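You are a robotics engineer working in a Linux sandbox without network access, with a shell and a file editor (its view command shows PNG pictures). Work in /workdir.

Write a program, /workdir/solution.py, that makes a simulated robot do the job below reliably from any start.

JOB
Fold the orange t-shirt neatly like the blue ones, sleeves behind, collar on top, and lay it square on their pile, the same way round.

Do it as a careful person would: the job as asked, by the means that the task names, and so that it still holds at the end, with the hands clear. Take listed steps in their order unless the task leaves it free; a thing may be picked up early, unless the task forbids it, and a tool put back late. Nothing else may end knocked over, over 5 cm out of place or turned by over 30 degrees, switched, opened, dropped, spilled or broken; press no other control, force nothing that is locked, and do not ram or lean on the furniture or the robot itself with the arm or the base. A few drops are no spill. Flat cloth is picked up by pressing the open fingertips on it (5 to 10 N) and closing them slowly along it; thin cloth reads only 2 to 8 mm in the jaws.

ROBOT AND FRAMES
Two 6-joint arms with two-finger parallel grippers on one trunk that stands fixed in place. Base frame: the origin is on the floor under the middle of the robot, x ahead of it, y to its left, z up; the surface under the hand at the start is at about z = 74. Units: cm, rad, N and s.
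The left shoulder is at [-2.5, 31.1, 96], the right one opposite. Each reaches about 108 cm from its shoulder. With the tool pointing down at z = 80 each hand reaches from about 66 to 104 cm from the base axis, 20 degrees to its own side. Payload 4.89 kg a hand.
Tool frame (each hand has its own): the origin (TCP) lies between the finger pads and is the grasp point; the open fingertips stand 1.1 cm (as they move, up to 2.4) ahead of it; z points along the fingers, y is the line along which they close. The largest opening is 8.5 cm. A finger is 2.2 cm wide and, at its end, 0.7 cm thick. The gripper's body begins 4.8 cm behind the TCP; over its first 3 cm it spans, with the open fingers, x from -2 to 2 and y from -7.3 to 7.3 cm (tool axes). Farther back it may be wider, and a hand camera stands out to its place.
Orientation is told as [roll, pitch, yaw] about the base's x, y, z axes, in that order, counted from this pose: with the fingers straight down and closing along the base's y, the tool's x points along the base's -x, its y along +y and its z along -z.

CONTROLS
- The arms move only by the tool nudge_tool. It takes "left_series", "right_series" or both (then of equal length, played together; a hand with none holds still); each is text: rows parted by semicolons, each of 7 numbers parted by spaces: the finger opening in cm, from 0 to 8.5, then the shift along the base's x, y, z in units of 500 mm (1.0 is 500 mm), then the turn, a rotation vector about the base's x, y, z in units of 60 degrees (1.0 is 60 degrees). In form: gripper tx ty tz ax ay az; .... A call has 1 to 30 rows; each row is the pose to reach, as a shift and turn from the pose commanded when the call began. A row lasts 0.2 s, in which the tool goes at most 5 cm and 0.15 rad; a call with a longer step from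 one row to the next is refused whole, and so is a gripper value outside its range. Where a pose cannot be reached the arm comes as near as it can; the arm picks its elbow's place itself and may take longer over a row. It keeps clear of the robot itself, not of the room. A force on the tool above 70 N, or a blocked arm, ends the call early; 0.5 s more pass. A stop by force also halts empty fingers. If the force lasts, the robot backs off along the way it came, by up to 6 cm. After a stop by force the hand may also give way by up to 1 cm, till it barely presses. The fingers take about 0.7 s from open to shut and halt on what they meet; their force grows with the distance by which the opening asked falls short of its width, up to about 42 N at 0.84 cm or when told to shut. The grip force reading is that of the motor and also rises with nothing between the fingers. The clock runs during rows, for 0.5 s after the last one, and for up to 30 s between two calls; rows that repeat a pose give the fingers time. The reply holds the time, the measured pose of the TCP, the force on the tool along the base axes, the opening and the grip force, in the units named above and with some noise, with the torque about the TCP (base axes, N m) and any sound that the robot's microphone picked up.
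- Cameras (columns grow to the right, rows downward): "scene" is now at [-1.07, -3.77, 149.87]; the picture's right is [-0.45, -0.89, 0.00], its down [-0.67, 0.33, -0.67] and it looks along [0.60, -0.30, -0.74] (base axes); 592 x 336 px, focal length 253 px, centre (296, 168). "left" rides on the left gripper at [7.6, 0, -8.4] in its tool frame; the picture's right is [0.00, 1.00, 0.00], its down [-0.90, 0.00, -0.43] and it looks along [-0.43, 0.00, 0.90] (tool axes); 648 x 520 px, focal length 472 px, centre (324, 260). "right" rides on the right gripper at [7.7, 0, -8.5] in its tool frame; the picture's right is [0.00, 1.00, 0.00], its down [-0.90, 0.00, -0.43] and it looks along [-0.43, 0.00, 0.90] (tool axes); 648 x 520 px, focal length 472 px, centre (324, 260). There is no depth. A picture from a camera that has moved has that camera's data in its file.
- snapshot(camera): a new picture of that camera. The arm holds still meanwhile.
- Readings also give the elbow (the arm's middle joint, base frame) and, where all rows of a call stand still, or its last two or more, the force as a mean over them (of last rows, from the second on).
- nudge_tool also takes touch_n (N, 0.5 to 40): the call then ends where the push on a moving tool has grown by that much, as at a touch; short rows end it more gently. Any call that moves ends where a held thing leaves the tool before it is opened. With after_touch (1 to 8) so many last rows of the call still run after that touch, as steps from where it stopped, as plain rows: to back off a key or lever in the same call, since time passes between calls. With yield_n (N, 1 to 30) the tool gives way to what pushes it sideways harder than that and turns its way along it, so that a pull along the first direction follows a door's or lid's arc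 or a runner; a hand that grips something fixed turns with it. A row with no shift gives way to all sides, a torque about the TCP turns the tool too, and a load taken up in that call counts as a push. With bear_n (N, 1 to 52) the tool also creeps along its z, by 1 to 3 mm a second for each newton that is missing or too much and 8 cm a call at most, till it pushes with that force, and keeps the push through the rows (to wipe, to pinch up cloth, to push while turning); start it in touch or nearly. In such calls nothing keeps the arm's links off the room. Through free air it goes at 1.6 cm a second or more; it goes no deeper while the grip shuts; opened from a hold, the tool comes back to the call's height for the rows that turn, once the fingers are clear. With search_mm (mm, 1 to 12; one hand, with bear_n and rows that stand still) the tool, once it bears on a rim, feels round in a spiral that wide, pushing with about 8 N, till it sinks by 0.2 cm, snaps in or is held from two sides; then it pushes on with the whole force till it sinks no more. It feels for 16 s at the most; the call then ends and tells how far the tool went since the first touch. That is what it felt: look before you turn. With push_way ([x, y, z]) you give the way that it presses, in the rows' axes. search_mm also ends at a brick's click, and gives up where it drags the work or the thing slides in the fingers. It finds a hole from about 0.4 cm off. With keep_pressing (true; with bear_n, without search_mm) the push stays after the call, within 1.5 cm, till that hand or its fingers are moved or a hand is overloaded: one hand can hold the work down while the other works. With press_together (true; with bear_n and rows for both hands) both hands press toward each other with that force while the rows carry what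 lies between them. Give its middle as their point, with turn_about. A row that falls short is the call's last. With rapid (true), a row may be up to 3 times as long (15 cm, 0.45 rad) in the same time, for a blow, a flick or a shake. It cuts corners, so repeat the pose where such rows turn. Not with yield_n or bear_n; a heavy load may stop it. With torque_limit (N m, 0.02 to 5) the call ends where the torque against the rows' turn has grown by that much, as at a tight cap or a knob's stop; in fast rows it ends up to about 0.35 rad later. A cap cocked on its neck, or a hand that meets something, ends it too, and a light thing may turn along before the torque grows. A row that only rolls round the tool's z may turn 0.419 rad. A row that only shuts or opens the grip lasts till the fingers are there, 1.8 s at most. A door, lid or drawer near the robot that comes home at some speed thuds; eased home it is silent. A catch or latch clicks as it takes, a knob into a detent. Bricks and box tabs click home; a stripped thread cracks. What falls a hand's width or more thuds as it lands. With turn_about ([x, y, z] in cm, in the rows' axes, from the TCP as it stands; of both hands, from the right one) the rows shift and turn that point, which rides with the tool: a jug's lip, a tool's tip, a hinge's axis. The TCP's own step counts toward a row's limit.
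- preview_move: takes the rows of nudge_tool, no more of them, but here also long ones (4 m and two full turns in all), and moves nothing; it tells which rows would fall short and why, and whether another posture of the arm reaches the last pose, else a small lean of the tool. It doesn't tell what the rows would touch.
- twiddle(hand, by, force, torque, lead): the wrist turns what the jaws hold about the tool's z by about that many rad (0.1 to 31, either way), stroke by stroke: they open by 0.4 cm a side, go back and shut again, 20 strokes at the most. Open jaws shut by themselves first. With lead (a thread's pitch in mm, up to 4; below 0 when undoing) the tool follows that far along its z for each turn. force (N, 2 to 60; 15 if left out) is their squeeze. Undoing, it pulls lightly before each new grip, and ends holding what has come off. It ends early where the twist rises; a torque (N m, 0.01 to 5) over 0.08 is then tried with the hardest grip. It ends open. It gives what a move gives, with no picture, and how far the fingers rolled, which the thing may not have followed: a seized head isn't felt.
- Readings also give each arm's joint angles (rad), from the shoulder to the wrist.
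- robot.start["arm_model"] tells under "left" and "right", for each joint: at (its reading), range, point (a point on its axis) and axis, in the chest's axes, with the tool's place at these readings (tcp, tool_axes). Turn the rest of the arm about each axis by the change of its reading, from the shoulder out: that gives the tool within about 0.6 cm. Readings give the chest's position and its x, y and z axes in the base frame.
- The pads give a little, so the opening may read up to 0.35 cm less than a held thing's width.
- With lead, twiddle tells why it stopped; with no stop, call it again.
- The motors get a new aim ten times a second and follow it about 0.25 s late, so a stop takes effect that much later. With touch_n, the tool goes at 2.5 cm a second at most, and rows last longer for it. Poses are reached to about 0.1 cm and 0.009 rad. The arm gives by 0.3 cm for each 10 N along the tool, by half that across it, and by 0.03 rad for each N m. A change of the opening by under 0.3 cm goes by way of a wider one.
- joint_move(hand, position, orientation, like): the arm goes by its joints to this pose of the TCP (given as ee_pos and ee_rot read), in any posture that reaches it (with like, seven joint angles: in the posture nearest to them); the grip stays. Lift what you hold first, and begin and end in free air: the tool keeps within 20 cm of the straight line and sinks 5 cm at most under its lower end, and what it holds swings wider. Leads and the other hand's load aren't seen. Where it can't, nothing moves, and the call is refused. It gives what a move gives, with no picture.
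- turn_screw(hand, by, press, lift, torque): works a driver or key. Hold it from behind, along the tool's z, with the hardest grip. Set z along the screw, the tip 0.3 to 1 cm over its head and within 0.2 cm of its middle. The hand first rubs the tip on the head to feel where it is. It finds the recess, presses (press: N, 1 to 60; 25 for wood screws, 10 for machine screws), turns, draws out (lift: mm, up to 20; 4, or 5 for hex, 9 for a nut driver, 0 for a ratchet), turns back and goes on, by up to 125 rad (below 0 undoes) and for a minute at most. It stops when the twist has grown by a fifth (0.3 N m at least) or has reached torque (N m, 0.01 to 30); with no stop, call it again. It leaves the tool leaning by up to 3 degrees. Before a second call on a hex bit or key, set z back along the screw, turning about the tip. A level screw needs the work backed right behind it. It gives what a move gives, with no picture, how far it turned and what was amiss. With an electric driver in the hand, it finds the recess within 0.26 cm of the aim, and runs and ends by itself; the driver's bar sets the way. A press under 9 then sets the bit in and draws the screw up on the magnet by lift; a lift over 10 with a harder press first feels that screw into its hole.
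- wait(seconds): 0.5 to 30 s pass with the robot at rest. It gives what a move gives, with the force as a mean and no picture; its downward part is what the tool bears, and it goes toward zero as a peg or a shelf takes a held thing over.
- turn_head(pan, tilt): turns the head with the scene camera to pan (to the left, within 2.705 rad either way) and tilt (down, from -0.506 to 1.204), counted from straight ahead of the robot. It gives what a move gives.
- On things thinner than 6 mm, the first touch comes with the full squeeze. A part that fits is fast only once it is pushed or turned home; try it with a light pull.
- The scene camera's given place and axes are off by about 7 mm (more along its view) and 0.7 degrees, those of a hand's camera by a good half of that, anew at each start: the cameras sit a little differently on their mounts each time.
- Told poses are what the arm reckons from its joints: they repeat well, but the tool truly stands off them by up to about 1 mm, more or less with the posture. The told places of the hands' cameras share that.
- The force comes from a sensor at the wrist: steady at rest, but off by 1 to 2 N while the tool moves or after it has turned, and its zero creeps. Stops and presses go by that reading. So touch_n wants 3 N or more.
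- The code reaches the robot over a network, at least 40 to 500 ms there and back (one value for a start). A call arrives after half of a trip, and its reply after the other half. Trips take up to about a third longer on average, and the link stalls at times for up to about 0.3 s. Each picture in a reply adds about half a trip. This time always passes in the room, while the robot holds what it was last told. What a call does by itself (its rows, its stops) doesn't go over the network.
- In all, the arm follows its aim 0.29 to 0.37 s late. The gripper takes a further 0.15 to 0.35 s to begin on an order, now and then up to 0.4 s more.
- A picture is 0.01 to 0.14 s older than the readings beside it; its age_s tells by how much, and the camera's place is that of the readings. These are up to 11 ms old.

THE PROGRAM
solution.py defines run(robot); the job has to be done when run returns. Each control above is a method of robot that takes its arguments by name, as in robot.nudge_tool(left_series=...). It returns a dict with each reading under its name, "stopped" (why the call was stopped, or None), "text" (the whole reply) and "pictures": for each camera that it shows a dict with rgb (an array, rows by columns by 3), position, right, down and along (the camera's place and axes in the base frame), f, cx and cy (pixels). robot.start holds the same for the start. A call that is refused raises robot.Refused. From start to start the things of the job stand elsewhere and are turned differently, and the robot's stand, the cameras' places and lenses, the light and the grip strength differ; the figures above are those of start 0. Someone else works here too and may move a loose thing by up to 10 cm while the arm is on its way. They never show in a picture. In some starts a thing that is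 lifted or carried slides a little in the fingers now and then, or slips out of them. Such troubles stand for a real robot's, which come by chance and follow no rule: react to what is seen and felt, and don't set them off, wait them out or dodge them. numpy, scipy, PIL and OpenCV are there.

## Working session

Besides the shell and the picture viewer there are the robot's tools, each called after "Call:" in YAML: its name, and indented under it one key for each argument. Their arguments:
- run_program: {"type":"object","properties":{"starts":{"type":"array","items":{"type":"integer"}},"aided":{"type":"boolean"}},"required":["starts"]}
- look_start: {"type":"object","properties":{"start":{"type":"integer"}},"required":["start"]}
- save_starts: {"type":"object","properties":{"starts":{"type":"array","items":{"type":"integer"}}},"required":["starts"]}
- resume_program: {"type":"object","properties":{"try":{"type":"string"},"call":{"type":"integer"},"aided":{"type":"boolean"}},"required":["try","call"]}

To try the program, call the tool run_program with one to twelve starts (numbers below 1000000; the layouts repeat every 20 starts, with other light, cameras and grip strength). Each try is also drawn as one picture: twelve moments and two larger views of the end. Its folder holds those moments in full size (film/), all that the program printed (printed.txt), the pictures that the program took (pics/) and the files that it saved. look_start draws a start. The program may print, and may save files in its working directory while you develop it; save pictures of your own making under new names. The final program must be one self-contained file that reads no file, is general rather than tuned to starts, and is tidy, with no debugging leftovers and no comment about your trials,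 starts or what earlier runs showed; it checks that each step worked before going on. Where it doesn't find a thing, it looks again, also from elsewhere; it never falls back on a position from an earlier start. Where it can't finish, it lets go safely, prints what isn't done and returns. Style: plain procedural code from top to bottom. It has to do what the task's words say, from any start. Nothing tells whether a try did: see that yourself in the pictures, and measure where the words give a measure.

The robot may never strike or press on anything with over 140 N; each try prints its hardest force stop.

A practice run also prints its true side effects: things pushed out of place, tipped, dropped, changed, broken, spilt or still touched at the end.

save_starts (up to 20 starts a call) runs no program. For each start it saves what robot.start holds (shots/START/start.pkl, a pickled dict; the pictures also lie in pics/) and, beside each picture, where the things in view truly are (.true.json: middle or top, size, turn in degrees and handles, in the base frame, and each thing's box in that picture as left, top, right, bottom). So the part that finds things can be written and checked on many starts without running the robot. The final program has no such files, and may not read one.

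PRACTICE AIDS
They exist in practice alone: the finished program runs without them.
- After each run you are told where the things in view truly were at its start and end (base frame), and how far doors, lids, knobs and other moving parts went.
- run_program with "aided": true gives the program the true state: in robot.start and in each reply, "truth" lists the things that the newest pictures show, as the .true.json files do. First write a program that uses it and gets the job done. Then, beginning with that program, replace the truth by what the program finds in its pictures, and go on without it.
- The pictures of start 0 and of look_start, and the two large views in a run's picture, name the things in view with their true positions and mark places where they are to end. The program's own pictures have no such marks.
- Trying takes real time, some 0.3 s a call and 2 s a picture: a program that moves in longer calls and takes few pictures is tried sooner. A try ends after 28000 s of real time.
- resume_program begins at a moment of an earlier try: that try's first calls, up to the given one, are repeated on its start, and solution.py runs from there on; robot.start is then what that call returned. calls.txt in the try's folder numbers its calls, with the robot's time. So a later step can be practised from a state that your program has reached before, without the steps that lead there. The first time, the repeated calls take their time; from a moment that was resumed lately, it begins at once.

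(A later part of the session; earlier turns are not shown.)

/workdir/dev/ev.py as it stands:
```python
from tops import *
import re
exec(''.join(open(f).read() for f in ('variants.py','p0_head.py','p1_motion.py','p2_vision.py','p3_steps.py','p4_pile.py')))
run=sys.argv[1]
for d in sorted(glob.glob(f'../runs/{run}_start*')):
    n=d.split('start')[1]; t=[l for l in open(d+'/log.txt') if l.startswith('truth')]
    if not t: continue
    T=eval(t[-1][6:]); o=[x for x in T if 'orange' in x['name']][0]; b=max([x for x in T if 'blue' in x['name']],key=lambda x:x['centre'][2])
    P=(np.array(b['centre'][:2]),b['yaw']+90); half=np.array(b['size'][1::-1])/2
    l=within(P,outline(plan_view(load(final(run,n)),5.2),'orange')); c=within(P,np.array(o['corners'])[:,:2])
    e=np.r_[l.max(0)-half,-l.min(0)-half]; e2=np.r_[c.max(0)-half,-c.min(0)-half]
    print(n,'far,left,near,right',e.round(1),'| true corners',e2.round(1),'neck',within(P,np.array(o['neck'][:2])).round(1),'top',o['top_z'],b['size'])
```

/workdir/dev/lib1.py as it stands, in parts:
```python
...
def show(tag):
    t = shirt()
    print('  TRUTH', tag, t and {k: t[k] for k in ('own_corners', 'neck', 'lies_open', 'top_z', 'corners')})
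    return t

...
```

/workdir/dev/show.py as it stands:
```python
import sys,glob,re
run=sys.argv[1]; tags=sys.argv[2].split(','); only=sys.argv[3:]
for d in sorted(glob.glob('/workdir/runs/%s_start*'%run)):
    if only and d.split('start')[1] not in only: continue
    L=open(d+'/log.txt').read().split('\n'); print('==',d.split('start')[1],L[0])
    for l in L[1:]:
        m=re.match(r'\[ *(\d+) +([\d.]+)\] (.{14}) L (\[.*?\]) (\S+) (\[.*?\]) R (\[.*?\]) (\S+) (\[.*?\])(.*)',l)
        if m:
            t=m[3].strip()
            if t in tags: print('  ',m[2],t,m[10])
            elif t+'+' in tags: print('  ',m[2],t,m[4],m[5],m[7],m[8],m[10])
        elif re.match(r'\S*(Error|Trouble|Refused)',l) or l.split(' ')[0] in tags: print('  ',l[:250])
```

```bash
cd /workdir/dev; cat > sum.sh <<'E'
python3 show.py $1 span,measures,faults,watch,end,trouble,again,trail,diagonal,collar,reopened | sed -E 's/watch  \[[^]]*\] [-0-9.]* ([-0-9.]*) .*/w \1/; s/measures/m/; s/collar  \[[^]]*\]/collar/; s/<run_path>.Trouble/T T/' | awk '/^==/{printf "\n%s\n",$0;next}{$1=($1=="faults"?"F":"");printf "%s |",$0}'; python3 show.py $1 tried+ | awk '/^==/{printf " %s:",$2} /tried/{printf " %s",$6}'; echo
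E
sh sum.sh 021; python3 ev.py 021 | cut -c1-130
```

```text
== 40 40 {'again': 1}
 trail [2.0, -25.4] | diagonal 71.5 | collar -137.9 1.8 1854.9 False | span 6.1 | m 1.4 -1.7 1.8 -0.5 17.5 | m -0.5 -2.8 0.9 0.0 17.7 |F ['the folded width is off'] | w 0.7 | w -0.2 | w 1.3 | m 0.6 -2.3 0.7 -0.3 17.2 | end [-0.0, -0.7] -2.5 37.3 25.7 [0.6, -0.5, 0.7, -0.1] | m 0.3 -2.3 0.7 -0.3 17.1 | end [-0.1, -0.7] -2.9 36.9 25.6 [0.4, -0.5, 0.7, -0.0] |F ['the folded width is off'] | again | trail [0.3, -14.5] | diagonal 74.0 | collar 150.8 6.8 1963.0 False | trail [8.3, -27.5] | diagonal 68.6 | collar 13.0 6.9 2230.4 False | trail [10.2, -16.3] | diagonal 75.7 | collar 146.0 9.7 1868.0 False | trail [1.7, -24.5] | diagonal 67.2 | collar -159.7 11.2 871.8 False | T: the shirt does not open out | trouble |
== 42 42 {'last': -12}
 trail [3.3, -20.7] | diagonal 72.9 | collar -138.6 1.7 1745.0 False | T: stopped in row 15 (left hand): the held thing left the tool; the commanded pose is now the measured one | trouble |
== 44 44 {'again': 1, 'ease': 0.3}
 trail [0.6, -15.5] | diagonal 75.5 | collar -143.0 2.2 1787.4 False | span 5.7 | m 1.0 -0.6 1.7 -0.3 17.4 | m 0.1 -1.3 1.4 -0.1 17.5 | w 1.2 | w 0.3 | w 1.5 | m 1.2 -0.9 1.5 -0.2 17.1 | end [-0.7, -0.5] -2.3 38.0 27.1 [0.1, 1.1, 1.6, 0.2] | m 1.2 -0.9 1.4 -0.2 17.2 | end [-0.7, -0.6] -2.4 38.0 27.1 [0.2, 1.1, 1.6, 0.4] |F [] | again | trail [-1.8, -35.3] | trouble stopped in row 16 (left hand): the held thing left the tool; the commanded pose is now the measured one | collar -48.3 12.4 627.4 True | trail [-2.4, -27.0] | diagonal 65.2 | collar -130.7 11.4 1073.9 False | trail [3.8, -22.0] | diagonal 70.0 | collar 73.2 9.5 1890.2 True | trail [6.7, -28.5] | diagonal 65.9 | collar 29.1 11.6 1553.4 False | T: the shirt does not open out | trouble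 |
== 45 45 {}
 trail [0.5, -25.9] | diagonal 69.8 | collar -140.9 2.3 1810.6 False | span 6.2 | m 1.4 -0.9 2.1 0.0 17.3 | m 0.4 -1.5 0.9 0.2 17.9 | w -1.7 | w -2.2 | w 0.6 | m 0.9 -1.5 0.8 0.0 17.3 | end [-0.5, -0.5] -2.2 37.6 26.4 [0.2, 0.1, 1.3, 0.2] | m 0.8 -1.4 0.8 0.1 17.3 | end [-0.5, -0.6] -2.3 37.5 26.5 [0.1, 0.0, 1.3, 0.3] |F [] |
== 46 46 {'again': 1, 'last': -12}
 trail [3.6, -21.1] | diagonal 71.6 | collar -142.4 1.8 1735.4 False | span 5.9 | m 1.1 -1.1 1.7 0.4 17.2 | m -0.1 -1.6 0.6 0.8 18.1 | w -2.5 | w -2.3 | w -0.0 | m 0.5 -1.1 0.4 0.1 17.6 | end [0.1, -0.2] -1.0 37.2 26.9 [0.5, -0.2, 0.4, -0.1] | m 0.3 -1.1 0.4 0.2 17.7 | end [0.3, -0.5] -2.6 37.0 26.9 [0.7, -0.1, 0.4, 0.3] |F [] | again | trail [1.0, -24.6] | diagonal 68.0 | collar 6.3 10.2 1466.4 True | trail [9.4, -21.8] | diagonal 67.9 | collar -157.2 4.0 1599.1 True | trail [1.5, -26.7] | diagonal 65.9 | collar -133.6 8.8 1400.5 False | trail [-1.9, -15.6] | diagonal 72.7 | collar -143.2 3.7 1906.8 False | reopened |
== 48 48 {'again': 1}
 trail [3.2, -17.0] | diagonal 73.3 | collar -141.2 2.2 1767.3 False | span 6.0 | m 1.1 -1.2 1.5 0.4 17.2 | m -0.0 -1.3 0.5 0.5 18.2 | w -1.9 | w -1.0 | w 0.3 | m 0.9 -1.0 0.3 0.0 18.2 | end [0.4, -0.1] -1.0 37.6 27.0 [0.9, -0.0, 0.2, -0.1] | m 0.8 -0.9 0.3 0.0 18.3 | end [0.3, -0.4] -2.2 37.5 27.1 [0.9, -0.0, 0.5, 0.3] |F [] | again | trail [-6.9, -25.3] | diagonal 66.9 | collar 132.6 7.9 1582.2 True | trail [5.8, -21.5] | diagonal 67.6 | collar 66.5 8.0 2153.5 False | trail [-1.1, -23.0] | diagonal 70.0 | collar 72.6 11.1 1755.8 True | trail [-1.4, -23.3] | diagonal 67.5 | collar 7.2 9.3 1837.9 False | T: the shirt does not open out | trouble |
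== 50 50 {'again': 1, 'ease': 0.3}
 trail [4.9, -23.7] | diagonal 73.9 | collar -142.2 1.9 1836.5 False | span 6.2 | m 1.7 -0.5 1.9 0.5 17.7 | m -0.3 -1.0 0.5 1.0 18.2 | w -1.6 | w -1.4 | w 0.1 | m 0.5 -0.5 0.5 0.8 18.0 | end [0.2, -0.5] -3.5 37.4 27.5 [0.8, 0.6, 0.7, 0.6] | m 0.5 -0.5 0.5 0.8 18.1 | end [0.2, -0.6] -3.9 37.4 27.6 [0.9, 0.6, 0.8, 0.8] |F [] | again | trail [-6.3, -22.9] | diagonal 67.2 | collar -119.7 11.0 1374.7 False | trail [9.4, -19.1] | diagonal 70.9 | collar 49.4 9.9 1577.7 False | trail [6.3, -19.1] | diagonal 71.3 | collar 176.0 10.0 1398.9 False | trail [8.3, -21.1] | diagonal 71.0 | collar -150.1 10.0 1620.0 False | T: the shirt does not open out | trouble |
== 51 51 {'bite': 3.25}
 trail [-0.4, -27.7] | diagonal 68.2 | collar -141.3 1.6 1745.3 False | span 3.8 | m 1.0 -0.9 2.2 1.3 17.1 | m -1.3 0.0 1.6 2.3 17.3 | w -2.2 | w -4.3 | w 2.5 | m -0.8 -0.1 1.1 1.7 17.4 | end [0.2, -0.4] -0.7 35.8 27.8 [-0.1, 0.5, -0.5, 1.3] | m -0.9 -0.1 1.0 1.7 17.4 | end [0.2, -0.5] -1.3 35.6 27.7 [-0.1, 0.1, -0.4, 1.4] |F [] |
== 54 54 {'again': 1, 'bite': 3.25}
 trail [7.0, -19.7] | diagonal 75.2 | collar -138.5 2.5 1956.7 False | span 6.3 | m 2.3 -1.8 3.3 -0.7 15.9 | m -0.2 -1.3 0.6 -0.4 17.6 | w -0.8 | w -2.5 | w 1.0 | m 1.3 -0.4 0.3 -0.6 17.9 | end [0.9, -0.6] -3.0 38.7 28.0 [1.8, 0.0, 0.3, 0.9] | m 1.2 -0.4 0.2 -0.5 17.8 | end [0.9, -0.6] -3.1 38.6 28.0 [1.7, 0.0, 0.3, 1.0] |F [] | again | trail [-0.1, -15.9] | diagonal 70.1 | collar 80.5 10.9 1610.3 True | trail [2.5, -23.9] | diagonal 67.8 | collar 80.6 9.3 2267.0 False | trail [2.9, -17.7] | diagonal 75.8 | collar 136.0 10.2 1866.4 False | trail [4.6, -23.7] | diagonal 69.6 | collar 81.8 10.2 2488.4 False | T: the shirt does not open out | trouble |
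== 55 55 {'last': -12, 'bite': 3.25}
 trail [3.7, -16.6] | diagonal 74.4 | collar -141.5 2.6 1854.8 False | span 6.2 | m 2.2 -0.3 0.9 -1.8 17.2 | m -1.1 -0.2 0.8 -1.4 18.4 | w -4.2 | w -4.0 | w 1.7 | m 0.5 -0.0 1.3 -1.8 18.2 | end [-0.3, -0.3] -0.2 37.4 28.3 [0.0, 1.0, 0.6, 1.2] | m 0.3 -0.0 1.2 -1.7 18.1 | end [-0.2, -0.5] 0.1 37.2 28.3 [-0.0, 0.6, 0.3, 1.4] |F [] |
== 57 57 {'again': 1, 'bite': 3.25}
 trail [1.6, -21.4] | diagonal 74.0 | collar -137.5 2.0 1977.1 False | span 4.0 | m 0.7 -1.1 1.3 -1.3 17.5 | m -1.2 -1.7 0.8 -0.9 18.2 | w -1.9 | w -0.9 | w 0.9 | m 0.2 -1.4 0.5 -1.3 17.8 | end [-0.2, -0.0] 0.7 36.8 26.6 [-0.2, -0.2, 0.2, -0.2] | m 0.1 -1.4 0.5 -1.3 17.9 | end [-0.3, -0.1] 0.8 36.7 26.6 [-0.3, -0.2, 0.2, -0.2] |F [] | again | trail [-2.1, -14.1] | diagonal 69.7 | collar 80.6 14.5 1538.8 True | trail [0.5, -29.2] | diagonal 67.0 | collar 8.1 10.4 1851.3 False | trail [8.2, -23.9] | diagonal 71.5 | collar -153.2 12.0 1496.7 False | trail [3.7, -27.9] | diagonal 65.9 | collar 77.7 12.0 1274.8 True | T: the shirt does not open out | trouble |
== 59 59 {'again': 1, 'ease': 0.3}
 trail [4.4, -26.9] | diagonal 70.4 | collar -138.4 2.3 1889.5 False | span 6.5 | m 2.1 -1.1 2.1 -1.5 17.1 | m -1.5 -0.9 0.7 -0.6 17.9 | w -2.6 | w -3.8 | w 0.9 | m -0.3 -0.7 0.7 -1.0 17.8 | end [-0.4, -0.6] 0.0 36.0 27.1 [-0.5, -0.3, 0.3, 0.9] | m -0.6 -0.7 0.6 -1.0 17.6 | end [-0.2, -0.4] -1.7 35.8 27.1 [-0.4, 0.2, 0.2, 0.5] |F [] | again | trail [-2.4, -16.9] | diagonal 69.2 | collar 64.7 12.2 1848.1 True | trail [-1.7, -23.3] | diagonal 68.1 | collar 45.3 12.6 2243.1 False | trail [5.6, -24.7] | diagonal 69.7 | collar 75.2 9.9 1726.9 True | trail [3.1, -24.1] | diagonal 67.7 | collar 10.4 8.1 2222.1 False | T: the shirt does not open out | trouble | 40: 0.27 42: 0.14 44: 0.28 45: 0.25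 46: 0.23 48: 0.26 50: 0.24 51: 0.34 54: 0.21 55: 0.20 57: 0.23 59: 0.23
40 far,left,near,right [ 0.7 -0.6  0.1 -0.3] | true corners [-1.1 -1.1 -0.3 -0.8] neck [17.  -2.1] top 82.0 [28.6, 37.2, 2.0]
44 far,left,near,right [-0.2  0.5  1.6  0.3] | true corners [-1.2  0.3  0.   0.3] neck [17.2 -2.1] top 81.7 [28.6, 37.2, 2.0]
45 far,left,near,right [-0.3  0.   1.4 -0.1] | true corners [-1.5 -0.8  0.6 -1. ] neck [17.3 -1.5] top 81.8 [28.6, 37.2, 2.0]
46 far,left,near,right [ 0.2 -0.9  0.3  0.5] | true corners [-0.1 -0.9 -0.6 -0.4] neck [18.5 -1.3] top 81.5 [28.6, 37.2, 2.0]
48 far,left,near,right [ 0.7 -0.1  0.9  0.6] | true corners [-1.  -0.9 -0.7 -0.6] neck [18.8 -0.7] top 81.4 [28.6, 37.2, 2.0]
50 far,left,near,right [ 1.5 -0.4 -0.1  1.4] | true corners [-0.4 -0.5 -0.9  0.3] neck [18.4 -1.8] top 81.6 [28.6, 37.2, 2.0]
51 far,left,near,right [ 0.1 -0.1 -1.   1.1] | true corners [-2.2 -0.3 -1.4  1.2] neck [17.3  2.1] top 81.6 [28.6, 37.2, 2.0]
54 far,left,near,right [ 2.  -0.2  0.5  1.4] | true corners [ 0.3 -0.6 -0.3  0.8] neck [18.9 -3.5] top 82.9 [28.6, 37.2, 2.0]
55 far,left,near,right [-0.4  1.2  0.8  0.8] | true corners [-2.6  0.2 -0.3 -1. ] neck [16.9 -2.8] top 81.9 [28.6, 37.2, 2.0]
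57 far,left,near,right [-0.7 -0.4  0.2 -0.6] | true corners [-1.9 -1.5 -0.6 -0.7] neck [16.7 -2. ] top 81.6 [28.6, 37.2, 2.0]
59 far,left,near,right [-1.1  0.4  0.4 -0.1] | true corners [-2.5 -0.6 -1.  -2.1] neck [16.6 -2.8] top 81.6 [28.6, 37.2, 2.0]
```

```bash
cd /workdir/dev; wc -l *.py; cat p0_head.py p1_motion.py
```

```text
     7 build.py
    17 c1.py
     7 c2.py
     4 c3.py
    12 c4.py
    18 dbg.py
    24 e1.py
    20 e2.py
    43 e3.py
    20 e4.py
    24 e5.py
    12 ev.py
    34 fit1.py
    17 fit2.py
    32 fit3.py
    17 fit4.py
    21 fit5.py
    27 g3.py
    11 geo.py
    11 geo2.py
    25 k1.py
     5 layouts.py
    77 lib0.py
    87 lib1.py
    21 m1.py
    36 mock.py
   361 old_p3_015.py
   102 old_p4_015.py
    74 p0_head.py
   179 p1_motion.py
   154 p2_vision.py
   309 p3_steps.py
   214 p4_pile.py
   201 s1.py
   196 s2.py
   248 s3.py
   261 s4.py
    13 sheet.py
    12 show.py
     4 sub.py
    19 t1.py
    13 t2.py
    10 t3.py
    41 tops.py
     3 v1.py
     4 variants.py
    24 vis.py
    10 x_full.py
    13 x_push.py
     8 x_run.py
  3102 total
"""Open a crumpled orange t-shirt, fold it like the blue ones and put it on their pile.

Lengths are in cm and angles in degrees, in the robot's base frame.
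"""
import cv2
import numpy as np
from scipy.optimize import least_squares
from scipy.spatial import cKDTree
from scipy.spatial.transform import Rotation

TABLE, SHELF = 74.0, 134.0
PILE_TOP = 3.9
HANDS = ("left", "right")
SIDE = {"left": 1, "right": -1}

# Arms: wrist centre to TCP, wrist link, sideways offset, and the usable length of the two long links.
TOOL, WRIST, OFFSET, REACH = 24.2, 10.0, 13.4, 80.0
TIP = 2.4

# Half of the flat shirt's outline as (up from the hem, out from the middle), from the neck to the hem.
HALF_SHIRT = np.array([(62.8, 0), (63.3, 4.5), (65, 7.9), (63.4, 9.5), (57.5, 21), (52.5, 29.5), (46.5, 37),
                       (36.8, 28.3), (40, 23.5), (0, 23.5), (0, 0)])

# Plan views cover this part of the base frame, with so many pixels to the cm.
PLAN_FROM, PLAN_TO, PLAN_SCALE = np.array([10.0, -135.0]), np.array([125.0, 35.0]), 5

# The robot, its newest reading, and the finger openings last asked for.
now = {}

# What has been seen of the table and of the other things on it.
room = {"shelf": np.inf}


# ---------------------------------------------------------------- geometry

def unit(v):
    return np.asarray(v, float) / np.linalg.norm(v)


def way(angle):
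    return np.array([np.cos(np.radians(angle)), np.sin(np.radians(angle))])


def heading(v):
    return np.degrees(np.arctan2(v[1], v[0]))


def wrap(angle, period=360):
    return (angle + period / 2) % period - period / 2


def axes(angle):
    """Rows: the direction at this angle and the one to its left."""
    return np.array([way(angle), way(angle + 90)])


def above(xy, height):
    return np.array([xy[0], xy[1], TABLE + height])


def on(box, along, across):
    """A point in a box's own axes. A box is a middle, the heading of its length, a length and a width."""
    return box[0] + np.array([along, across]) @ axes(box[1])


def within(box, points):
    """Points told along and across a box."""
    return (points - box[0]) @ axes(box[1]).T


def carried(points, box, moved):
    """Where points go that ride with a box."""
    return within(box, points) @ axes(moved[1]) + moved[0]

# ---------------------------------------------------------------- moving

class Trouble(Exception):
    """A step did not work."""


def ask(control, **arguments):
    now["reading"] = getattr(now["robot"], control)(**arguments)
    return now["reading"]


def leaning(angle, toward):
    """The turn that makes downward fingers point by this angle toward a heading."""
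    return Rotation.from_rotvec(np.radians(angle) * np.r_[way(toward - 90), 0])


def yawed(angle):
    return Rotation.from_euler("z", angle, degrees=True)


def pointing(turn):
    return turn.apply([0, 0, -1])


def pose_of(hand):
    """A pose is the place of the closed fingertips, the hand's turn from fingers down, and its opening."""
    turn = Rotation.from_euler("xyz", now["reading"][hand + "_ee_rot"])
    return np.array(now["reading"][hand + "_ee_pos"]) + TIP * pointing(turn), turn, now["opening"][hand]


def tip_of(hand):
    return pose_of(hand)[0]


def arm_heading(hand, point):
    out = point[:2] - now["base"][hand][:2]
    return heading(out) + SIDE[hand] * np.degrees(np.arcsin(OFFSET / max(np.linalg.norm(out), OFFSET)))


def extension(hand, tip, along):
    """How far the two long links must span to put the fingertips there, pointing along this way."""
    wrist = tip - (TOOL + TIP) * along
    normal = np.r_[way(arm_heading(hand, wrist) + 90), 0]
    span = wrist - WRIST * unit(np.cross(along, normal)) - now["base"][hand]
    return np.linalg.norm(span - normal * (span @ normal))


def from_left_arm(xy):
    return np.linalg.norm(xy - now["base"]["left"][:2])


def within_reach(hand, tip, turn, toward=None):
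    """The turn, leaned outward by as much as the arm needs to put the fingertips there and to miss the shelf."""
    toward = arm_heading(hand, tip) if toward is None else toward
    tried = []
    for lean in range(0, int(min(52 + 2 * (tip[2] - TABLE), 90)), 2):
        leaned = leaning(lean, toward) * turn
        wrist = tip - (TOOL + TIP) * pointing(leaned)
        at_shelf = max(0, min(wrist[0] + 13 - room["shelf"], wrist[2] + 13 - SHELF))
        tried.append((extension(hand, tip, pointing(leaned)) + 100 * at_shelf, lean, leaned))
        if tried[-1][0] < REACH:
            break
    return min(tried)[2]


def pose(hand, xy, height, yaw, opening=None, least=0, toward=None):
    """The pose with the fingertips at a place over the table, leaning outward by at least so much."""
    tip = above(xy, height)
    toward = arm_heading(hand, tip) if toward is None else toward
    return tip, within_reach(hand, tip, leaning(least, toward) * yawed(yaw), toward), opening


def shifted(hand, by, opening=None):
    tip, turn, _ = pose_of(hand)
    return tip + by, within_reach(hand, tip + by, turn), opening


def series(first, poses):
    rows = []
    for tip, turn, opening in poses:
        shift = tip - TIP * pointing(turn) - first[0] + TIP * pointing(first[1])
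        row = [opening, *(shift / 50), *((turn * first[1].inv()).as_rotvec() / np.radians(60))]
        rows.append(" ".join(f"{value:.5f}" for value in row))
    return "; ".join(rows)


def play(rows, **options):
    """Send each hand through its poses, one to a row."""
    rows = {hand: [pose_of(hand)] + poses for hand, poses in rows.items()}
    for i in range(0, max(map(len, rows.values())) - 1, 30):
        texts = {hand + "_series": series(poses[i], poses[i + 1:i + 31]) for hand, poses in rows.items()}
        stopped = ask("nudge_tool", **texts, **options)["stopped"]
        if stopped and "touch_n" in options:
            return
        if stopped:
            raise Trouble(stopped)


def travel(ways, step=4.6, rest=0, **options):
    """Move the hands in step through their lists of poses, in straight lines."""
    rows = {hand: [pose_of(hand)] for hand in ways}
    for i in range(max(map(len, ways.values()))):
        legs = {}
        for hand, poses in ways.items():
            (tip, turn, opening), goal = rows[hand][-1], poses[min(i, len(poses) - 1)]
            legs[hand] = (tip, turn, goal[0] - tip, (goal[1] * turn.inv()).as_rotvec(),
                          opening if goal[2] is None else goal[2])
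        count = max(1 + int(max(np.linalg.norm(leg[2]) / step, np.linalg.norm(leg[3]) / 0.14)) for leg in legs.values())
        for hand, (tip, turn, shift, twist, opening) in legs.items():
            rows[hand] += [(tip + part * shift, Rotation.from_rotvec(part * twist) * turn, opening)
                           for part in np.arange(1, count + 1) / count]
    for hand in ways:
        now["opening"][hand] = rows[hand][-1][2]
    play({hand: poses[1:] + poses[-1:] * rest for hand, poses in rows.items()}, **options)
    for hand in ways:
        if not options and np.linalg.norm(tip_of(hand) - rows[hand][-1][0]) > 4:
            note(now["reading"]["text"][:300].replace('\n', ' '), rows[hand][-1][0])
            raise Trouble(f"the {hand} hand fell short")


def force_zero(*hands):
    """The highest push along the fingers that these hands read while they touch nothing."""
    return max(-pointing(pose_of(hand)[1]) @ now["reading"][hand + "_contact_force"] for hand in hands)


def pinch(spots, opening, surface=0.0, tilt=0, even=False):
    """Press on the cloth and gather it at a spot: from both sides if even, else one finger sweeps in from the edge.

    For each hand: the spot, the heading along which the fingers close on it, and roughly the yaw wanted.
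    """
    ways, rows = {}, {}
    sweep = 0 if even else opening / 2
    for hand, (spot, inward, near) in spots.items():
        yaw = near + wrap(inward + 90 - near, 180)
        outward = arm_heading(hand, spot)
        tip = above(spot - sweep * way(inward), surface + 0.6)
        turn = within_reach(hand, above(spot, -1), leaning(tilt, inward) * yawed(yaw), outward + wrap(yaw - outward, 180))
        tip[2] += 1.1 * abs(turn.apply([1, 0, 0])[2])
        ways[hand] = [(tip + [0, 0, 10], within_reach(hand, tip + [0, 0, 10], turn), opening)]
        ways[hand] += [(tip + [0, 0, up], turn, None) for up in (3, 1, 0)]
    travel({hand: poses[:2] for hand, poses in ways.items()}, rest=2)
    zero = force_zero(*spots)
    travel({hand: poses[2:] for hand, poses in ways.items()})
    for hand, (_, inward, _) in spots.items():
        tip, turn, _ = pose_of(hand)
        creep, along = turn.apply([0.2, 0, 0]), np.r_[sweep * way(inward), 0]
        parts = np.r_[np.zeros(4), np.linspace(0, 1, 10), 1, 1]
        rows[hand] = [(tip + part * along + (1 - k % 2) * creep, turn, opening * (1 - part))
                      for k, part in enumerate(parts)]
        now["opening"][hand] = 0.0
    play(rows, bear_n=float(np.clip(7 + zero, 1, 40)))
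    log('pinch', zero)


def holds(hand):
    return now["opening"][hand] == 0 and 0.08 < now["reading"][hand + "_width"] < 3


def check_hold(*hands):
    for hand in hands:
        if not holds(hand):
            raise Trouble(f"the {hand} hand holds no cloth")


def stretch(most=8.0, force=4):
    """Draw the hands apart till the cloth is taut; gives the distance between them."""
    apart = unit(tip_of("left") - tip_of("right"))
    travel({hand: [shifted(hand, SIDE[hand] * most * apart)] for hand in HANDS}, step=0.5, touch_n=force)
    check_hold(*HANDS)
    return np.linalg.norm(tip_of("left") - tip_of("right"))


def let_go(outward, opening=4.0):
    """Open each hand toward the cloth's edge, given as a heading, and lift it off."""
    steps = [(0.25, 0), (1.0, 0), (1.8, 0), (2.1, 0.2), (2.3, 1.5), (2.3, 10)]
    travel({hand: [shifted(hand, np.r_[out * way(angle), up], opening) for out, up in steps]
            for hand, angle in outward.items()})
```

```bash
cd /workdir/dev; cat p2_vision.py
```

```text
# ---------------------------------------------------------------- seeing

def plan_view(picture, height=0.4):
    """The picture projected on a level plane (rows along x, columns along y), with the table made mid grey."""
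    xs, ys = (np.arange(a, b, 1 / PLAN_SCALE, dtype=np.float32) for a, b in zip(PLAN_FROM, PLAN_TO))
    eye = picture["position"]
    u, v, depth = (np.add.outer((xs - eye[0]) * a[0], (ys - eye[1]) * a[1] + (TABLE + height - eye[2]) * a[2])
                   for a in (picture["right"], picture["down"], picture["along"]))
    zoom = picture["f"] / np.maximum(depth, 0.01)
    view = cv2.remap(cv2.GaussianBlur(picture["rgb"].astype(np.float32), (0, 0), 0.7),
                     np.float32(u * zoom + picture["cx"] - 0.5), np.float32(v * zoom + picture["cy"] - 0.5),
                     cv2.INTER_LINEAR)
    some = view[::6, ::6].reshape(-1, 3)
    grey = some[(some.min(1) > 40) & (some.max(1) < 1.6 * some.min(1))]
    return view * np.float32(128 / np.median(grey, 0)) if len(grey) > 20 else view


def colour_mask(view, colour):
    r, g, b = cv2.split(view + 6)
    if colour == "orange":
        mask = (r > 1.6 * g) & (r > 1.9 * b) & (r > 40)
    elif colour == "blue":
        mask = (b > 1.4 * r) & (b > 1.15 * g) & (b > 28) & (g < 140)
    else:
        mask = (g > 1.2 * r) & (g > 1.15 * b) & (g > 35)
    return cv2.morphologyEx(np.uint8(mask), cv2.MORPH_OPEN, np.ones((3, 3)))


def outline(view, *colours, least=60):
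    """The border of the largest patch of these colours, as points in order; None if there is no such patch."""
    gap = 15 if "green" in colours else 1 + 2 * len(colours)
    mask = np.max([colour_mask(view, colour) for colour in colours], 0)
    mask = cv2.morphologyEx(mask, cv2.MORPH_CLOSE, np.ones((gap, gap)))
    borders = cv2.findContours(mask, cv2.RETR_EXTERNAL, cv2.CHAIN_APPROX_NONE)[0]
    border = max(borders, key=cv2.contourArea, default=None)
    if border is None or cv2.contourArea(border) < least * PLAN_SCALE ** 2:
        return None
    return border[:, 0, ::-1] / PLAN_SCALE + PLAN_FROM


def pixels(points):
    return np.int32(np.round((points - PLAN_FROM) * PLAN_SCALE))


def touching(mask, points, within):
    """For each point, whether it is this near to the mask."""
    size = 1 + 2 * int(within * PLAN_SCALE)
    return cv2.dilate(np.uint8(mask), np.ones((size, size)))[tuple(pixels(points).T)] > 0


def depth_in(border, points):
    """How far each point lies inside a border; below zero outside it."""
    border = np.float32(border[::4])
    return np.array([cv2.pointPolygonTest(border, tuple(point), True) for point in points])


def area(points):
    return cv2.contourArea(np.float32(points))


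def middle(points):
    m = cv2.moments(np.float32(points))
    return np.array([m["m10"], m["m01"]]) / m["m00"]


def farthest(points, direction, band=0.4):
    reach = points @ unit(direction)
    best = points[reach.argmax()]
    return points[(reach > reach.max() - band) & (np.linalg.norm(points - best, axis=1) < 3)].mean(0)


def polyline(corners, step=0.5):
    run = np.r_[0, np.cumsum(np.linalg.norm(np.diff(corners, axis=0), axis=1))]
    at = np.arange(0, run[-1], step)
    return np.c_[np.interp(at, run, corners[:, 0]), np.interp(at, run, corners[:, 1])]


def find_collar(border, half_width=19):
    """Match the shape of neck and shoulders: the point between the collar's tips, the way it faces, the misfit."""
    top = HALF_SHIRT[:7] - [HALF_SHIRT[2, 0], 0]
    shape = polyline(np.r_[top[:0:-1] * [1, -1], top])
    shape = shape[abs(shape[:, 1]) < half_width]
    tree = cKDTree(border)
    even = polyline(np.r_[border, border[:1]][::3], 1.0)
    guesses = []
    for a, b in zip(even, np.roll(even, -17, 0)):
        centre, angle = (a + b) / 2, heading(b - a) + 90
        if cv2.pointPolygonTest(np.float32(even), tuple(centre + 5 * way(angle)), False) > 0:
            angle += 180
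        guesses.append([*centre, angle])

    def gaps(pose):
        return tree.query(shape @ axes(pose[2]) + pose[:2])[0]

    guesses.sort(key=lambda pose: np.mean(gaps(pose) ** 2))
    best = min((least_squares(gaps, pose, diff_step=1e-3, x_scale=[1, 1, 5], max_nfev=20) for pose in guesses[:4]),
               key=lambda fit: fit.cost)
    return best.x[:2], wrap(best.x[2]), np.sqrt(np.mean(best.fun ** 2))


def find_print(view, border):
    """The points of the pale print on the shirt's chest; None if it is not in sight."""
    inside = np.zeros(view.shape[:2], np.uint8)
    cv2.fillPoly(inside, [pixels(border)[:, ::-1].copy()], 1)
    inside = cv2.erode(inside, np.ones((15, 15))) > 0
    red, green, _ = np.median(view[inside], 0)
    pale = np.argwhere(inside & (view[..., 1] > 1.55 * green) & (view[..., 0] > 0.9 * red))
    return pale / PLAN_SCALE + PLAN_FROM if len(pale) > 5 * PLAN_SCALE ** 2 else None


def fit_box(border, near=0.0):
    """The rectangle round a folded shirt: its middle, the heading of its length (close to near), length and width."""
    angle = near + wrap(cv2.minAreaRect(np.float32(border))[2] - near, 90)
    for _ in range(2):
        local = border @ axes(angle).T
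        low, high = local.min(0), local.max(0)
        centre, size = (low + high) / 2, high - low
        local -= centre
        flanks = [local[(abs(local[:, 0] + 1) < 0.36 * size[0]) & (s * local[:, 1] > 0)] for s in (1, -1)]
        lines = np.array([np.polyfit(*flank.T, 1) for flank in flanks])
        centre = np.array([centre[0], centre[1] + lines[:, 1].mean()]) @ axes(angle)
        angle += np.degrees(np.arctan(lines[:, 0].mean()))
    return centre, angle, size[0], lines[0, 1] - lines[1, 1]


def table_edge(view, pile, axis, nearest, widest, contrast):
    """The least x (axis 0) or y (axis 1) to which the table goes on in a band beside the pile: a step in colour."""
    low, high = pixels(pile.min(0) - nearest), pixels(pile.max(0))
    band = view.swapaxes(0, axis)[:max(low[axis], 0), max(low[1 - axis], 0):high[1 - axis]]
    rows = np.flatnonzero((band[..., 0] > 0).mean(1) > 0.9)[3:][-widest * PLAN_SCALE:]
    if len(rows) < 8:
        return pile[:, axis].min() - 2 * nearest
    profile = np.log(np.median(band[rows], 1) + 1)
    steps = np.linalg.norm(profile[4:] - profile[:-4], axis=1)
    return PLAN_FROM[axis] + rows[steps.argmax() + 2 if steps.max() > contrast else 0] / PLAN_SCALE


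def follow_pile(view, pile):
    """The pile's outline, shifted and turned to match what shows of the pile from under the shirt."""
    seen = outline(view, "blue", "orange")[::4]
    seen = seen[~touching(view.max(2) == 0, seen, 0.8) & (depth_in(pile, seen) > -15)]
    bare = ~touching(colour_mask(view, "orange"), seen, 0.4)
    centre = middle(pile)

    def gaps(move):
        depth = depth_in(pile, (seen - centre - move[:2]) @ axes(move[2]).T + centre)
        return np.r_[depth[bare], np.maximum(depth[~bare], 0), move * [0.5, 0.5, 0.2]]

    move = least_squares(lambda x: gaps(x - 100), np.full(3, 100.0), diff_step=1e-3, x_scale=[1, 1, 3],
                         loss="soft_l1", f_scale=0.5, max_nfev=25).x - 100
    return (pile - centre) @ axes(move[2]) + centre + move[:2]
```

```bash
cd /workdir/dev; cat p3_steps.py
```

```text
# ---------------------------------------------------------------- looking

def picture_from(hand):
    return now["robot"].snapshot(camera=hand)["pictures"][hand]


def parked():
    return pose("left", (40, 24), 32, -30, 8.5)


def overview(colour, height=0.5):
    """Look at the table from high up, if need be from several places: the plan view and the colour's outline."""
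    for xy in ((38, -36), (38, -56), (32, -16)):
        travel({"left": [parked()], "right": [pose("right", xy, 70.6, 0, 8.5)]})
        view = plan_view(picture_from("right"), height)
        border = outline(view, colour)
        if border is not None:
            return view, border
    raise Trouble(f"no {colour} shirt is in sight")


def look_down_at(xy, angle=0):
    """A picture from straight above a place, or from as near to that as the right arm gets, facing this way."""
    tip, turn = above(xy - 3 * way(angle), 44), yawed(angle) * leaning(-20, 0)
    while extension("right", tip, pointing(turn)) > REACH or tip[0] > room["shelf"] - 14:
        tip[:2] += unit(now["base"]["right"][:2] - tip[:2])
    travel({"left": [parked()], "right": [(tip, turn, 8.5)]})
    return picture_from("right")


def seen(border, name):
    if border is None:
        raise Trouble(f"{name} is not in sight")
    return border


def pile_box():
    return fit_box(room["pile"], 15)


def folded_size():
    return np.array(pile_box()[2:]) + [1, 0.4]


def survey():
    """Find the table's edges, the shelf over it, the pile, and the rag that bounds the free space on the left."""
    view, pile = overview("blue", 1.5)
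    rag = outline(view, "green")
    if rag is None:
        rag = pile + [0, np.ptp(pile[:, 1]) + 65]
    picture = look_down_at(np.array([middle(pile)[0], pile[:, 1].max() - 14]))
    pile = seen(outline(plan_view(picture, 3), "blue"), "the pile")
    table = plan_view(picture, 0)
    front = table_edge(table, pile, 0, 0.6, 6, 0)
    room.update(front=front, shelf=front + 57, wall=table_edge(table, pile, 1, 3.5, 13, 0.4),
                left=rag[:, 1].min(), rag=rag, pile=pile)
    log('survey', room['front'], room['wall'], room['left'], *fit_box(pile))


def look_at_pile():
    """Note where the pile is now; gives the picture."""
    picture = look_down_at(on(pile_box(), 2, 0), pile_box()[1])
    room["pile"] = follow_pile(plan_view(picture, 3), room["pile"])
    log('pile', *pile_box())
    return picture


def shirt_in(view, angle):
    """The folded shirt's box, lying roughly at this heading, and its outline."""
    border = seen(outline(view, "orange"), "the shirt")
    return fit_box(border, angle), border


def faults_of(view, box, border, length, width, leeway=0.0):
    """What is not neat about the folded shirt, which is to have this length and width."""
    pale = find_print(view, border)
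    if pale is None:
        return ["the shirt's front is not on top"]
    across, local = within(box, pale)[:, 1], within(box, border)
    upper = local[local[:, 0] > box[2] / 2 - pile_box()[2]]
    log('measures', box[2] - length, box[3] - width, abs(upper[:, 1]).max() - box[3] / 2, (across.max() + across.min()) / 2, np.ptp(across))
    excess = {"the folded length is off": abs(box[2] - length) - 2.1,
              "the folded width is off": abs(box[3] - width) - 2.1,
              "something sticks out": abs(upper[:, 1]).max() - box[3] / 2 - 1.5,
              "the collar is off the middle": abs(across.max() + across.min()) / 2 - 2.4,
              "the shirt's front is not smooth": 16.2 - np.ptp(across)}
    return [fault for fault, amount in excess.items() if amount > leeway]


def insist(faults):
    if faults:
        note('faults', faults)
    if faults and not now["last attempt"] and V['strict']:
        raise Trouble(", ".join(faults))


# ---------------------------------------------------------------- opening the shirt out

def pair(centre, angle, span, height, yaws):
    """Poses of both hands, the left one toward this angle from the centre."""
    return {hand: pose(hand, centre + SIDE[hand] * span / 2 * way(angle), height, yaw) for hand, yaw in zip(HANDS, yaws)}


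def together(*stations, **options):
    travel({hand: [station[hand] for station in stations] for hand in HANDS}, **options)


def take_tip(border, toward):
    """Pinch, with the right hand, the tip of the shirt that sticks out most, or most toward a heading."""
    centre = middle(border)
    distance = np.linalg.norm(border - centre, axis=1)
    spots = border + 3.5 * (centre - border) / distance[:, None]
    on_pile = depth_in(room["pile"], spots)
    awkward = (spots[:, 0] < max(room["front"] + 3, 28)) | (abs(on_pile) < 4) | (depth_in(room["rag"], spots) > -6)
    best = ((distance if toward is None else border @ way(toward)) - 100 * awkward).argmax()
    pinch({"right": (spots[best], heading(centre - spots[best]) + 90, 20)}, opening=7,
          surface=0.2 + PILE_TOP * (on_pile[best] > 0), even=True)
    check_hold("right")


def lay_out_diagonally():
    """Trail the held shirt over the table, take its far end in the left hand, and lay it down stretched."""
    front, left = room["front"], room["left"]
    x = front + 22
    travel({"right": [pose("right", (50, -30), 40, 30, least=30), pose("right", (x, left - 4), 80.5, 30, least=55),
                      pose("right", (x, left - 29.5), 65.3, 15, least=45), pose("right", (x, left - 55), 48, 0, least=30)],
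            "left": [parked()] * 3 + [pose("left", (x - 5, left - 1), 30, -60)]})
    check_hold("right")
    tail = seen(outline(plan_view(picture_from("left")), "orange", least=20), "the shirt's end")
    tip = farthest(tail, (0, 1))
    log('trail', tip - [x, left])
    if tip[1] < left - 36:
        raise Trouble("the shirt hangs doubled up")
    inward = heading(tail[abs(np.linalg.norm(tail - tip, axis=1) - 5) < 0.5].mean(0) - tip)
    pinch({"left": (tip + 4 * way(inward), inward + 90, -80)}, opening=6, surface=0.2, even=True)
    check_hold(*HANDS)
    x = front + np.clip(108 - from_left_arm((front + 25, left - 42)), 0, 5)
    travel({"left": [pose("left", (x + 12, left - 6), 34, -80), pose("left", (x, left + 4), 48, -70)],
            "right": [pose("right", (x + 12, left - 58), 48, 20), pose("right", (x, left - 62), 48, 45)]})
    log('lifted')
    y = left + 8.5 - stretch(8, 3)
    log('diagonal', left + 8.5 - y)
    travel({"left": [pose("left", (x + 4, left + 7), 39, -70), pose("left", (x + 47, left + 6), 15, -70),
                     pose("left", (x + 45, left - 14), 7, -70)],
            "right": [pose("right", (x + 4, y), 39, 45), pose("right", (x + 47, y), 4, 45)]})
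    let_go({"left": 90, "right": -90})


def put_down():
    """Lay whatever is held in the free middle of the table and raise the hands; gives the way to its free end."""
    holding = [hand for hand in HANDS if holds(hand)][-1:]
    openings = {hand: None if hand in holding else 6.0 for hand in HANDS}
    travel({hand: [shifted(hand, [0, 0, 0.5], openings[hand])] for hand in HANDS}, rest=4)
    travel({hand: [shifted(hand, [0, 0, max(0, TABLE + 20 - tip_of(hand)[2])])] for hand in HANDS})
    if not holding:
        return None
    hand, front, left = holding[0], room["front"], room["left"]
    first, last = np.array([min(front + 43, 70), left - 14]), np.array([max(front + 13, 42), left - 36])
    yaw = -15 - 45 * SIDE[hand]
    travel({"left": [parked()]} if hand == "right" else {"right": [pose("right", (38, left - 78), 50, 0)]})
    travel({hand: [pose(hand, last + [6, 0], 50, yaw, least=30), pose(hand, first, 70, yaw, least=45),
                   pose(hand, last, 36, yaw), pose(hand, last, 7, yaw)]})
    let_go({hand: 90 * SIDE[hand]}, 6)
    log('put down')
    return heading(first - last)


def open_out(toward):
    """Lay the shirt face down with its neck and shoulders flat; gives the collar's place and the way it faces."""
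    border = overview("orange", 1.5)[1]
    for _ in range(V['rounds']):
        try:
            take_tip(border, toward)
            lay_out_diagonally()
            toward = 180
        except Trouble as trouble:
            print("Opening the shirt again:", trouble)
            log('trouble', trouble); peek()
            toward = put_down()
        view, border = overview("orange")
        place, facing, misfit = find_collar(border)
        log('collar', place, facing, misfit * 10, area(border), find_print(view, border) is not None)
        if misfit < 0.5 and abs(wrap(facing + 145)) < 25 and find_print(view, border) is None:
            return place, facing
    raise Trouble("the shirt does not open out")


# ---------------------------------------------------------------- folding

def shoulder_edge(across):
    return np.interp(abs(across), HALF_SHIRT[:7, 1], HALF_SHIRT[:7, 0])


def strip_place():
    """Where the long strip is to lie, as far out and aslant as the left arm allows: its collar and the way that faces."""
    for angle, out in [(52, out) for out in range(5, 0, -1)] + [(angle, 0) for angle in range(52, 91)]:
        u, v = axes(angle)
        x = max(room["front"] + 2, 33) + 65 * u[0] - 14 * v[0] + out
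        edge = polyline(np.array([(-40, 14), (-3, 14), (0, 8), (0, -8)])) @ axes(angle) + [x, 0]
        y = max(y for y in np.arange(-40, -3, 0.5) + room["left"] if cKDTree(room["rag"]).query(edge + [0, y])[0].min() > 2.5)
        if from_left_arm(np.array([x, y]) - 6 * u - 14 * v) < 106.5 and not (out and x > room["shelf"] + 3):
            break
    return np.array([x, y]), angle


def take_shoulders(collar, line):
    """Pinch the shoulders, the left hand this far from the middle, and try the hold with a short lift."""
    empty = {"left": -line, "right": 20}
    for bite, aside in ((V['bite'], 0), (4, -0.6), (4.5, 0.4)):
        if empty:
            pinch({hand: (on(collar, shoulder_edge(across) - 65 - bite, across + aside), collar[1] + 180, -60)
                   for hand, across in empty.items()}, opening=2 * bite - 2)
            travel({hand: [shifted(hand, [0.7, 0.7, 3.5])] for hand in empty}, touch_n=25)
            log('tried')
            empty = {hand: across for hand, across in empty.items() if not holds(hand)}
    check_hold(*HANDS)


def hang_by_fold_line(collar, line):
    """End with the left hand at the shoulder and the right hand at the hem, this far from the shirt's middle."""
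    take_shoulders(collar, line)
    x, y = max(room["front"] + 3, 37), room["left"] - 15

    def held_at(ahead, height, least=0):
        return {"left": pose("left", (x + ahead, y), height, -150, least=least),
                "right": pose("right", (x + ahead, y - 19.7 - line), height - V['drop'], -90, least=least)}

    lifted = {"left": pose("left", tip_of("left")[:2] + 2.3, 15, -110), "right": shifted("right", [2.3, 2.3, 11.5])}
    together(lifted, held_at(8, 55), held_at(0, 68), rest=4)
    check_hold(*HANDS)
    log('hung')
    together(held_at(V['lead'], 57, 10), held_at(V['lead'] + 18, 42, 25), held_at(V['lead'] + 38, 24, 30), step=3.5)
    travel({"right": [shifted("right", by, 8.5) for by in ([1, 0, 0.5], [2, 0, 1], [2.5, 0, 2], [0, 0, 5])]
            + [pose("right", (x + 5, y - 15), 42, 0)]})
    border = seen(outline(plan_view(picture_from("right")), "orange"), "the hem")
    hem = border[border[:, 0] < border[:, 0].min() + 12, 1]
    log('hem', hem.min() - y, hem.max() - y, np.ptp(hem))
    if np.ptp(hem) < 33:
        raise Trouble("the hem does not lie open")
    side = hem.max() - 23.5 + line - V['taper'] + V['w'] * min(47 - np.ptp(hem), 9)
    pinch({"right": (np.array([border[abs(border[:, 1] - side) < 1, 0].min() + 2.8, side]), 90, 0)}, opening=5, even=True)
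    check_hold(*HANDS)
    return [{"left": pose("left", (x + 40, y), 38, -150, least=30), "right": pose("right", (x + 6, y - 14), 14, 10)},
            pair(np.array([x + 18, y - 13]), 40, 52, 42, (-50, 40))]


def fold_sides(collar):
    """Lower the shirt, hung from one fold line, in a zigzag that puts both sides under; gives its box and outline."""
    width = pile_box()[3]
    line, top, roll = width / 2 - V['dB'], width - V['dtop'], 40
    lift = hang_by_fold_line(collar, line)
    length = shoulder_edge(line) - 3
    place, angle = strip_place()
    end = on((place, angle), (length + 2.8) / 2 - 65, line + 1)

    def held_at(across, height, span, roll=0):
        poses = pair(end + across * way(angle + 90), angle, span, height, (angle - 90, angle))
        taper = -V['taper'] * min(across, 0) / top * np.r_[way(angle + 90), -1]
        return {"left": (poses["left"][0], leaning(roll, angle - 90) * poses["left"][1], None),
                "right": (poses["right"][0] + taper, *poses["right"][1:])}

    together(*lift, held_at(3.5, 52, length - 2))
    span = stretch(4.5, 3.5)
    log('span', span - length)
    span = np.clip(span - V['ease'], length + 2, length + 5.5)
    together(held_at(2.3 - top, top + 4.2, span), held_at(-1.2 - top, top, span), step=2.5)
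    together(held_at(-10.5, 15, span - 1, roll / 2), held_at(0, 2.5, span - V['slack'], roll), step=2.5)
    check_hold(*HANDS)
    steps = {"left": [(0.1, 0), (0.3, 0), (1.0, -0.5), (2, -1), (3.5, -1), (4.5, 0), (4.5, 10)],
             "right": [(0.1, 0), (0.2, 0), (0.3, 0), (0.4, 0), (1.0, 0.5), (2, 2), (2, 10)]}
    travel({hand: [shifted(hand, np.r_[SIDE[hand] * out * way(angle), up], 4) for out, up in steps[hand]] for hand in HANDS})
    view = overview("orange", 1.0)[0]
    box, border = shirt_in(view, angle)
    log('strip', *box)
    insist(faults_of(view, box, border, 67.5, width - 1.6, leeway=2))
    return box, border


def fold_in_half(box, border):
    """Lift the strip at its middle and tuck the hem's half under; gives the folded shirt's box and outline."""
    angle, length = box[1], pile_box()[2] + V['dL']
    local, line = within(box, border), box[2] / 2 - length
    edges = local[abs(local[:, 0] - line) < 1.5, 1]
    spots = {"left": on(box, line, edges.max() - 2.3), "right": on(box, line, edges.min() + 2.3)}
    centre, span = (spots["left"] + spots["right"]) / 2, np.ptp(edges) - 4.1

    def held_at(along, height, across=0):
        return pair(on((centre, angle), along, across), angle + 90, span, height, (angle - 90,) * 2)

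    together({"left": pose("left", spots["left"] + [6, 22], 18, angle - 90), "right": held_at(0, 18)["right"]})
    pinch({hand: (spots[hand], angle, angle - 90) for hand in HANDS}, opening=6, surface=0.4, even=True)
    check_hold(*HANDS)
    for end in range(V['end'], 5):
        x, y = spots["left"] + end * way(angle)
        if x > 39 + 0.3 * max(0, -50 - y) and from_left_arm((x, y)) < 107:
            break
    together(held_at(15, 21, -V['d']), held_at(end + 41.5, 23, -V['d']), held_at(end + 13, 18), held_at(end + 4.5, 10),
             held_at(end, 2.5), step=3)
    check_hold(*HANDS)
    steps = [(0.2, 0, 0), (0.5, 0, 0), (1, 0, 0), (1.5, 0.2, 0), (1.5, 2, 0), (1.5, 4, 0), (0, 4, 7)]
    travel({hand: [shifted(hand, np.r_[-out * way(angle), up] - back * pointing(pose_of(hand)[1]), 4.5)
                   for out, back, up in steps] for hand in HANDS})
    view = plan_view(look_down_at(centre + (end + length / 2 - 2) * way(angle), angle - 10), 1.8)
    box, border = shirt_in(view, angle)
    log('package', *box)
    insist(faults_of(view, box, border, *folded_size(), leeway=0.7))
    return box, border
```

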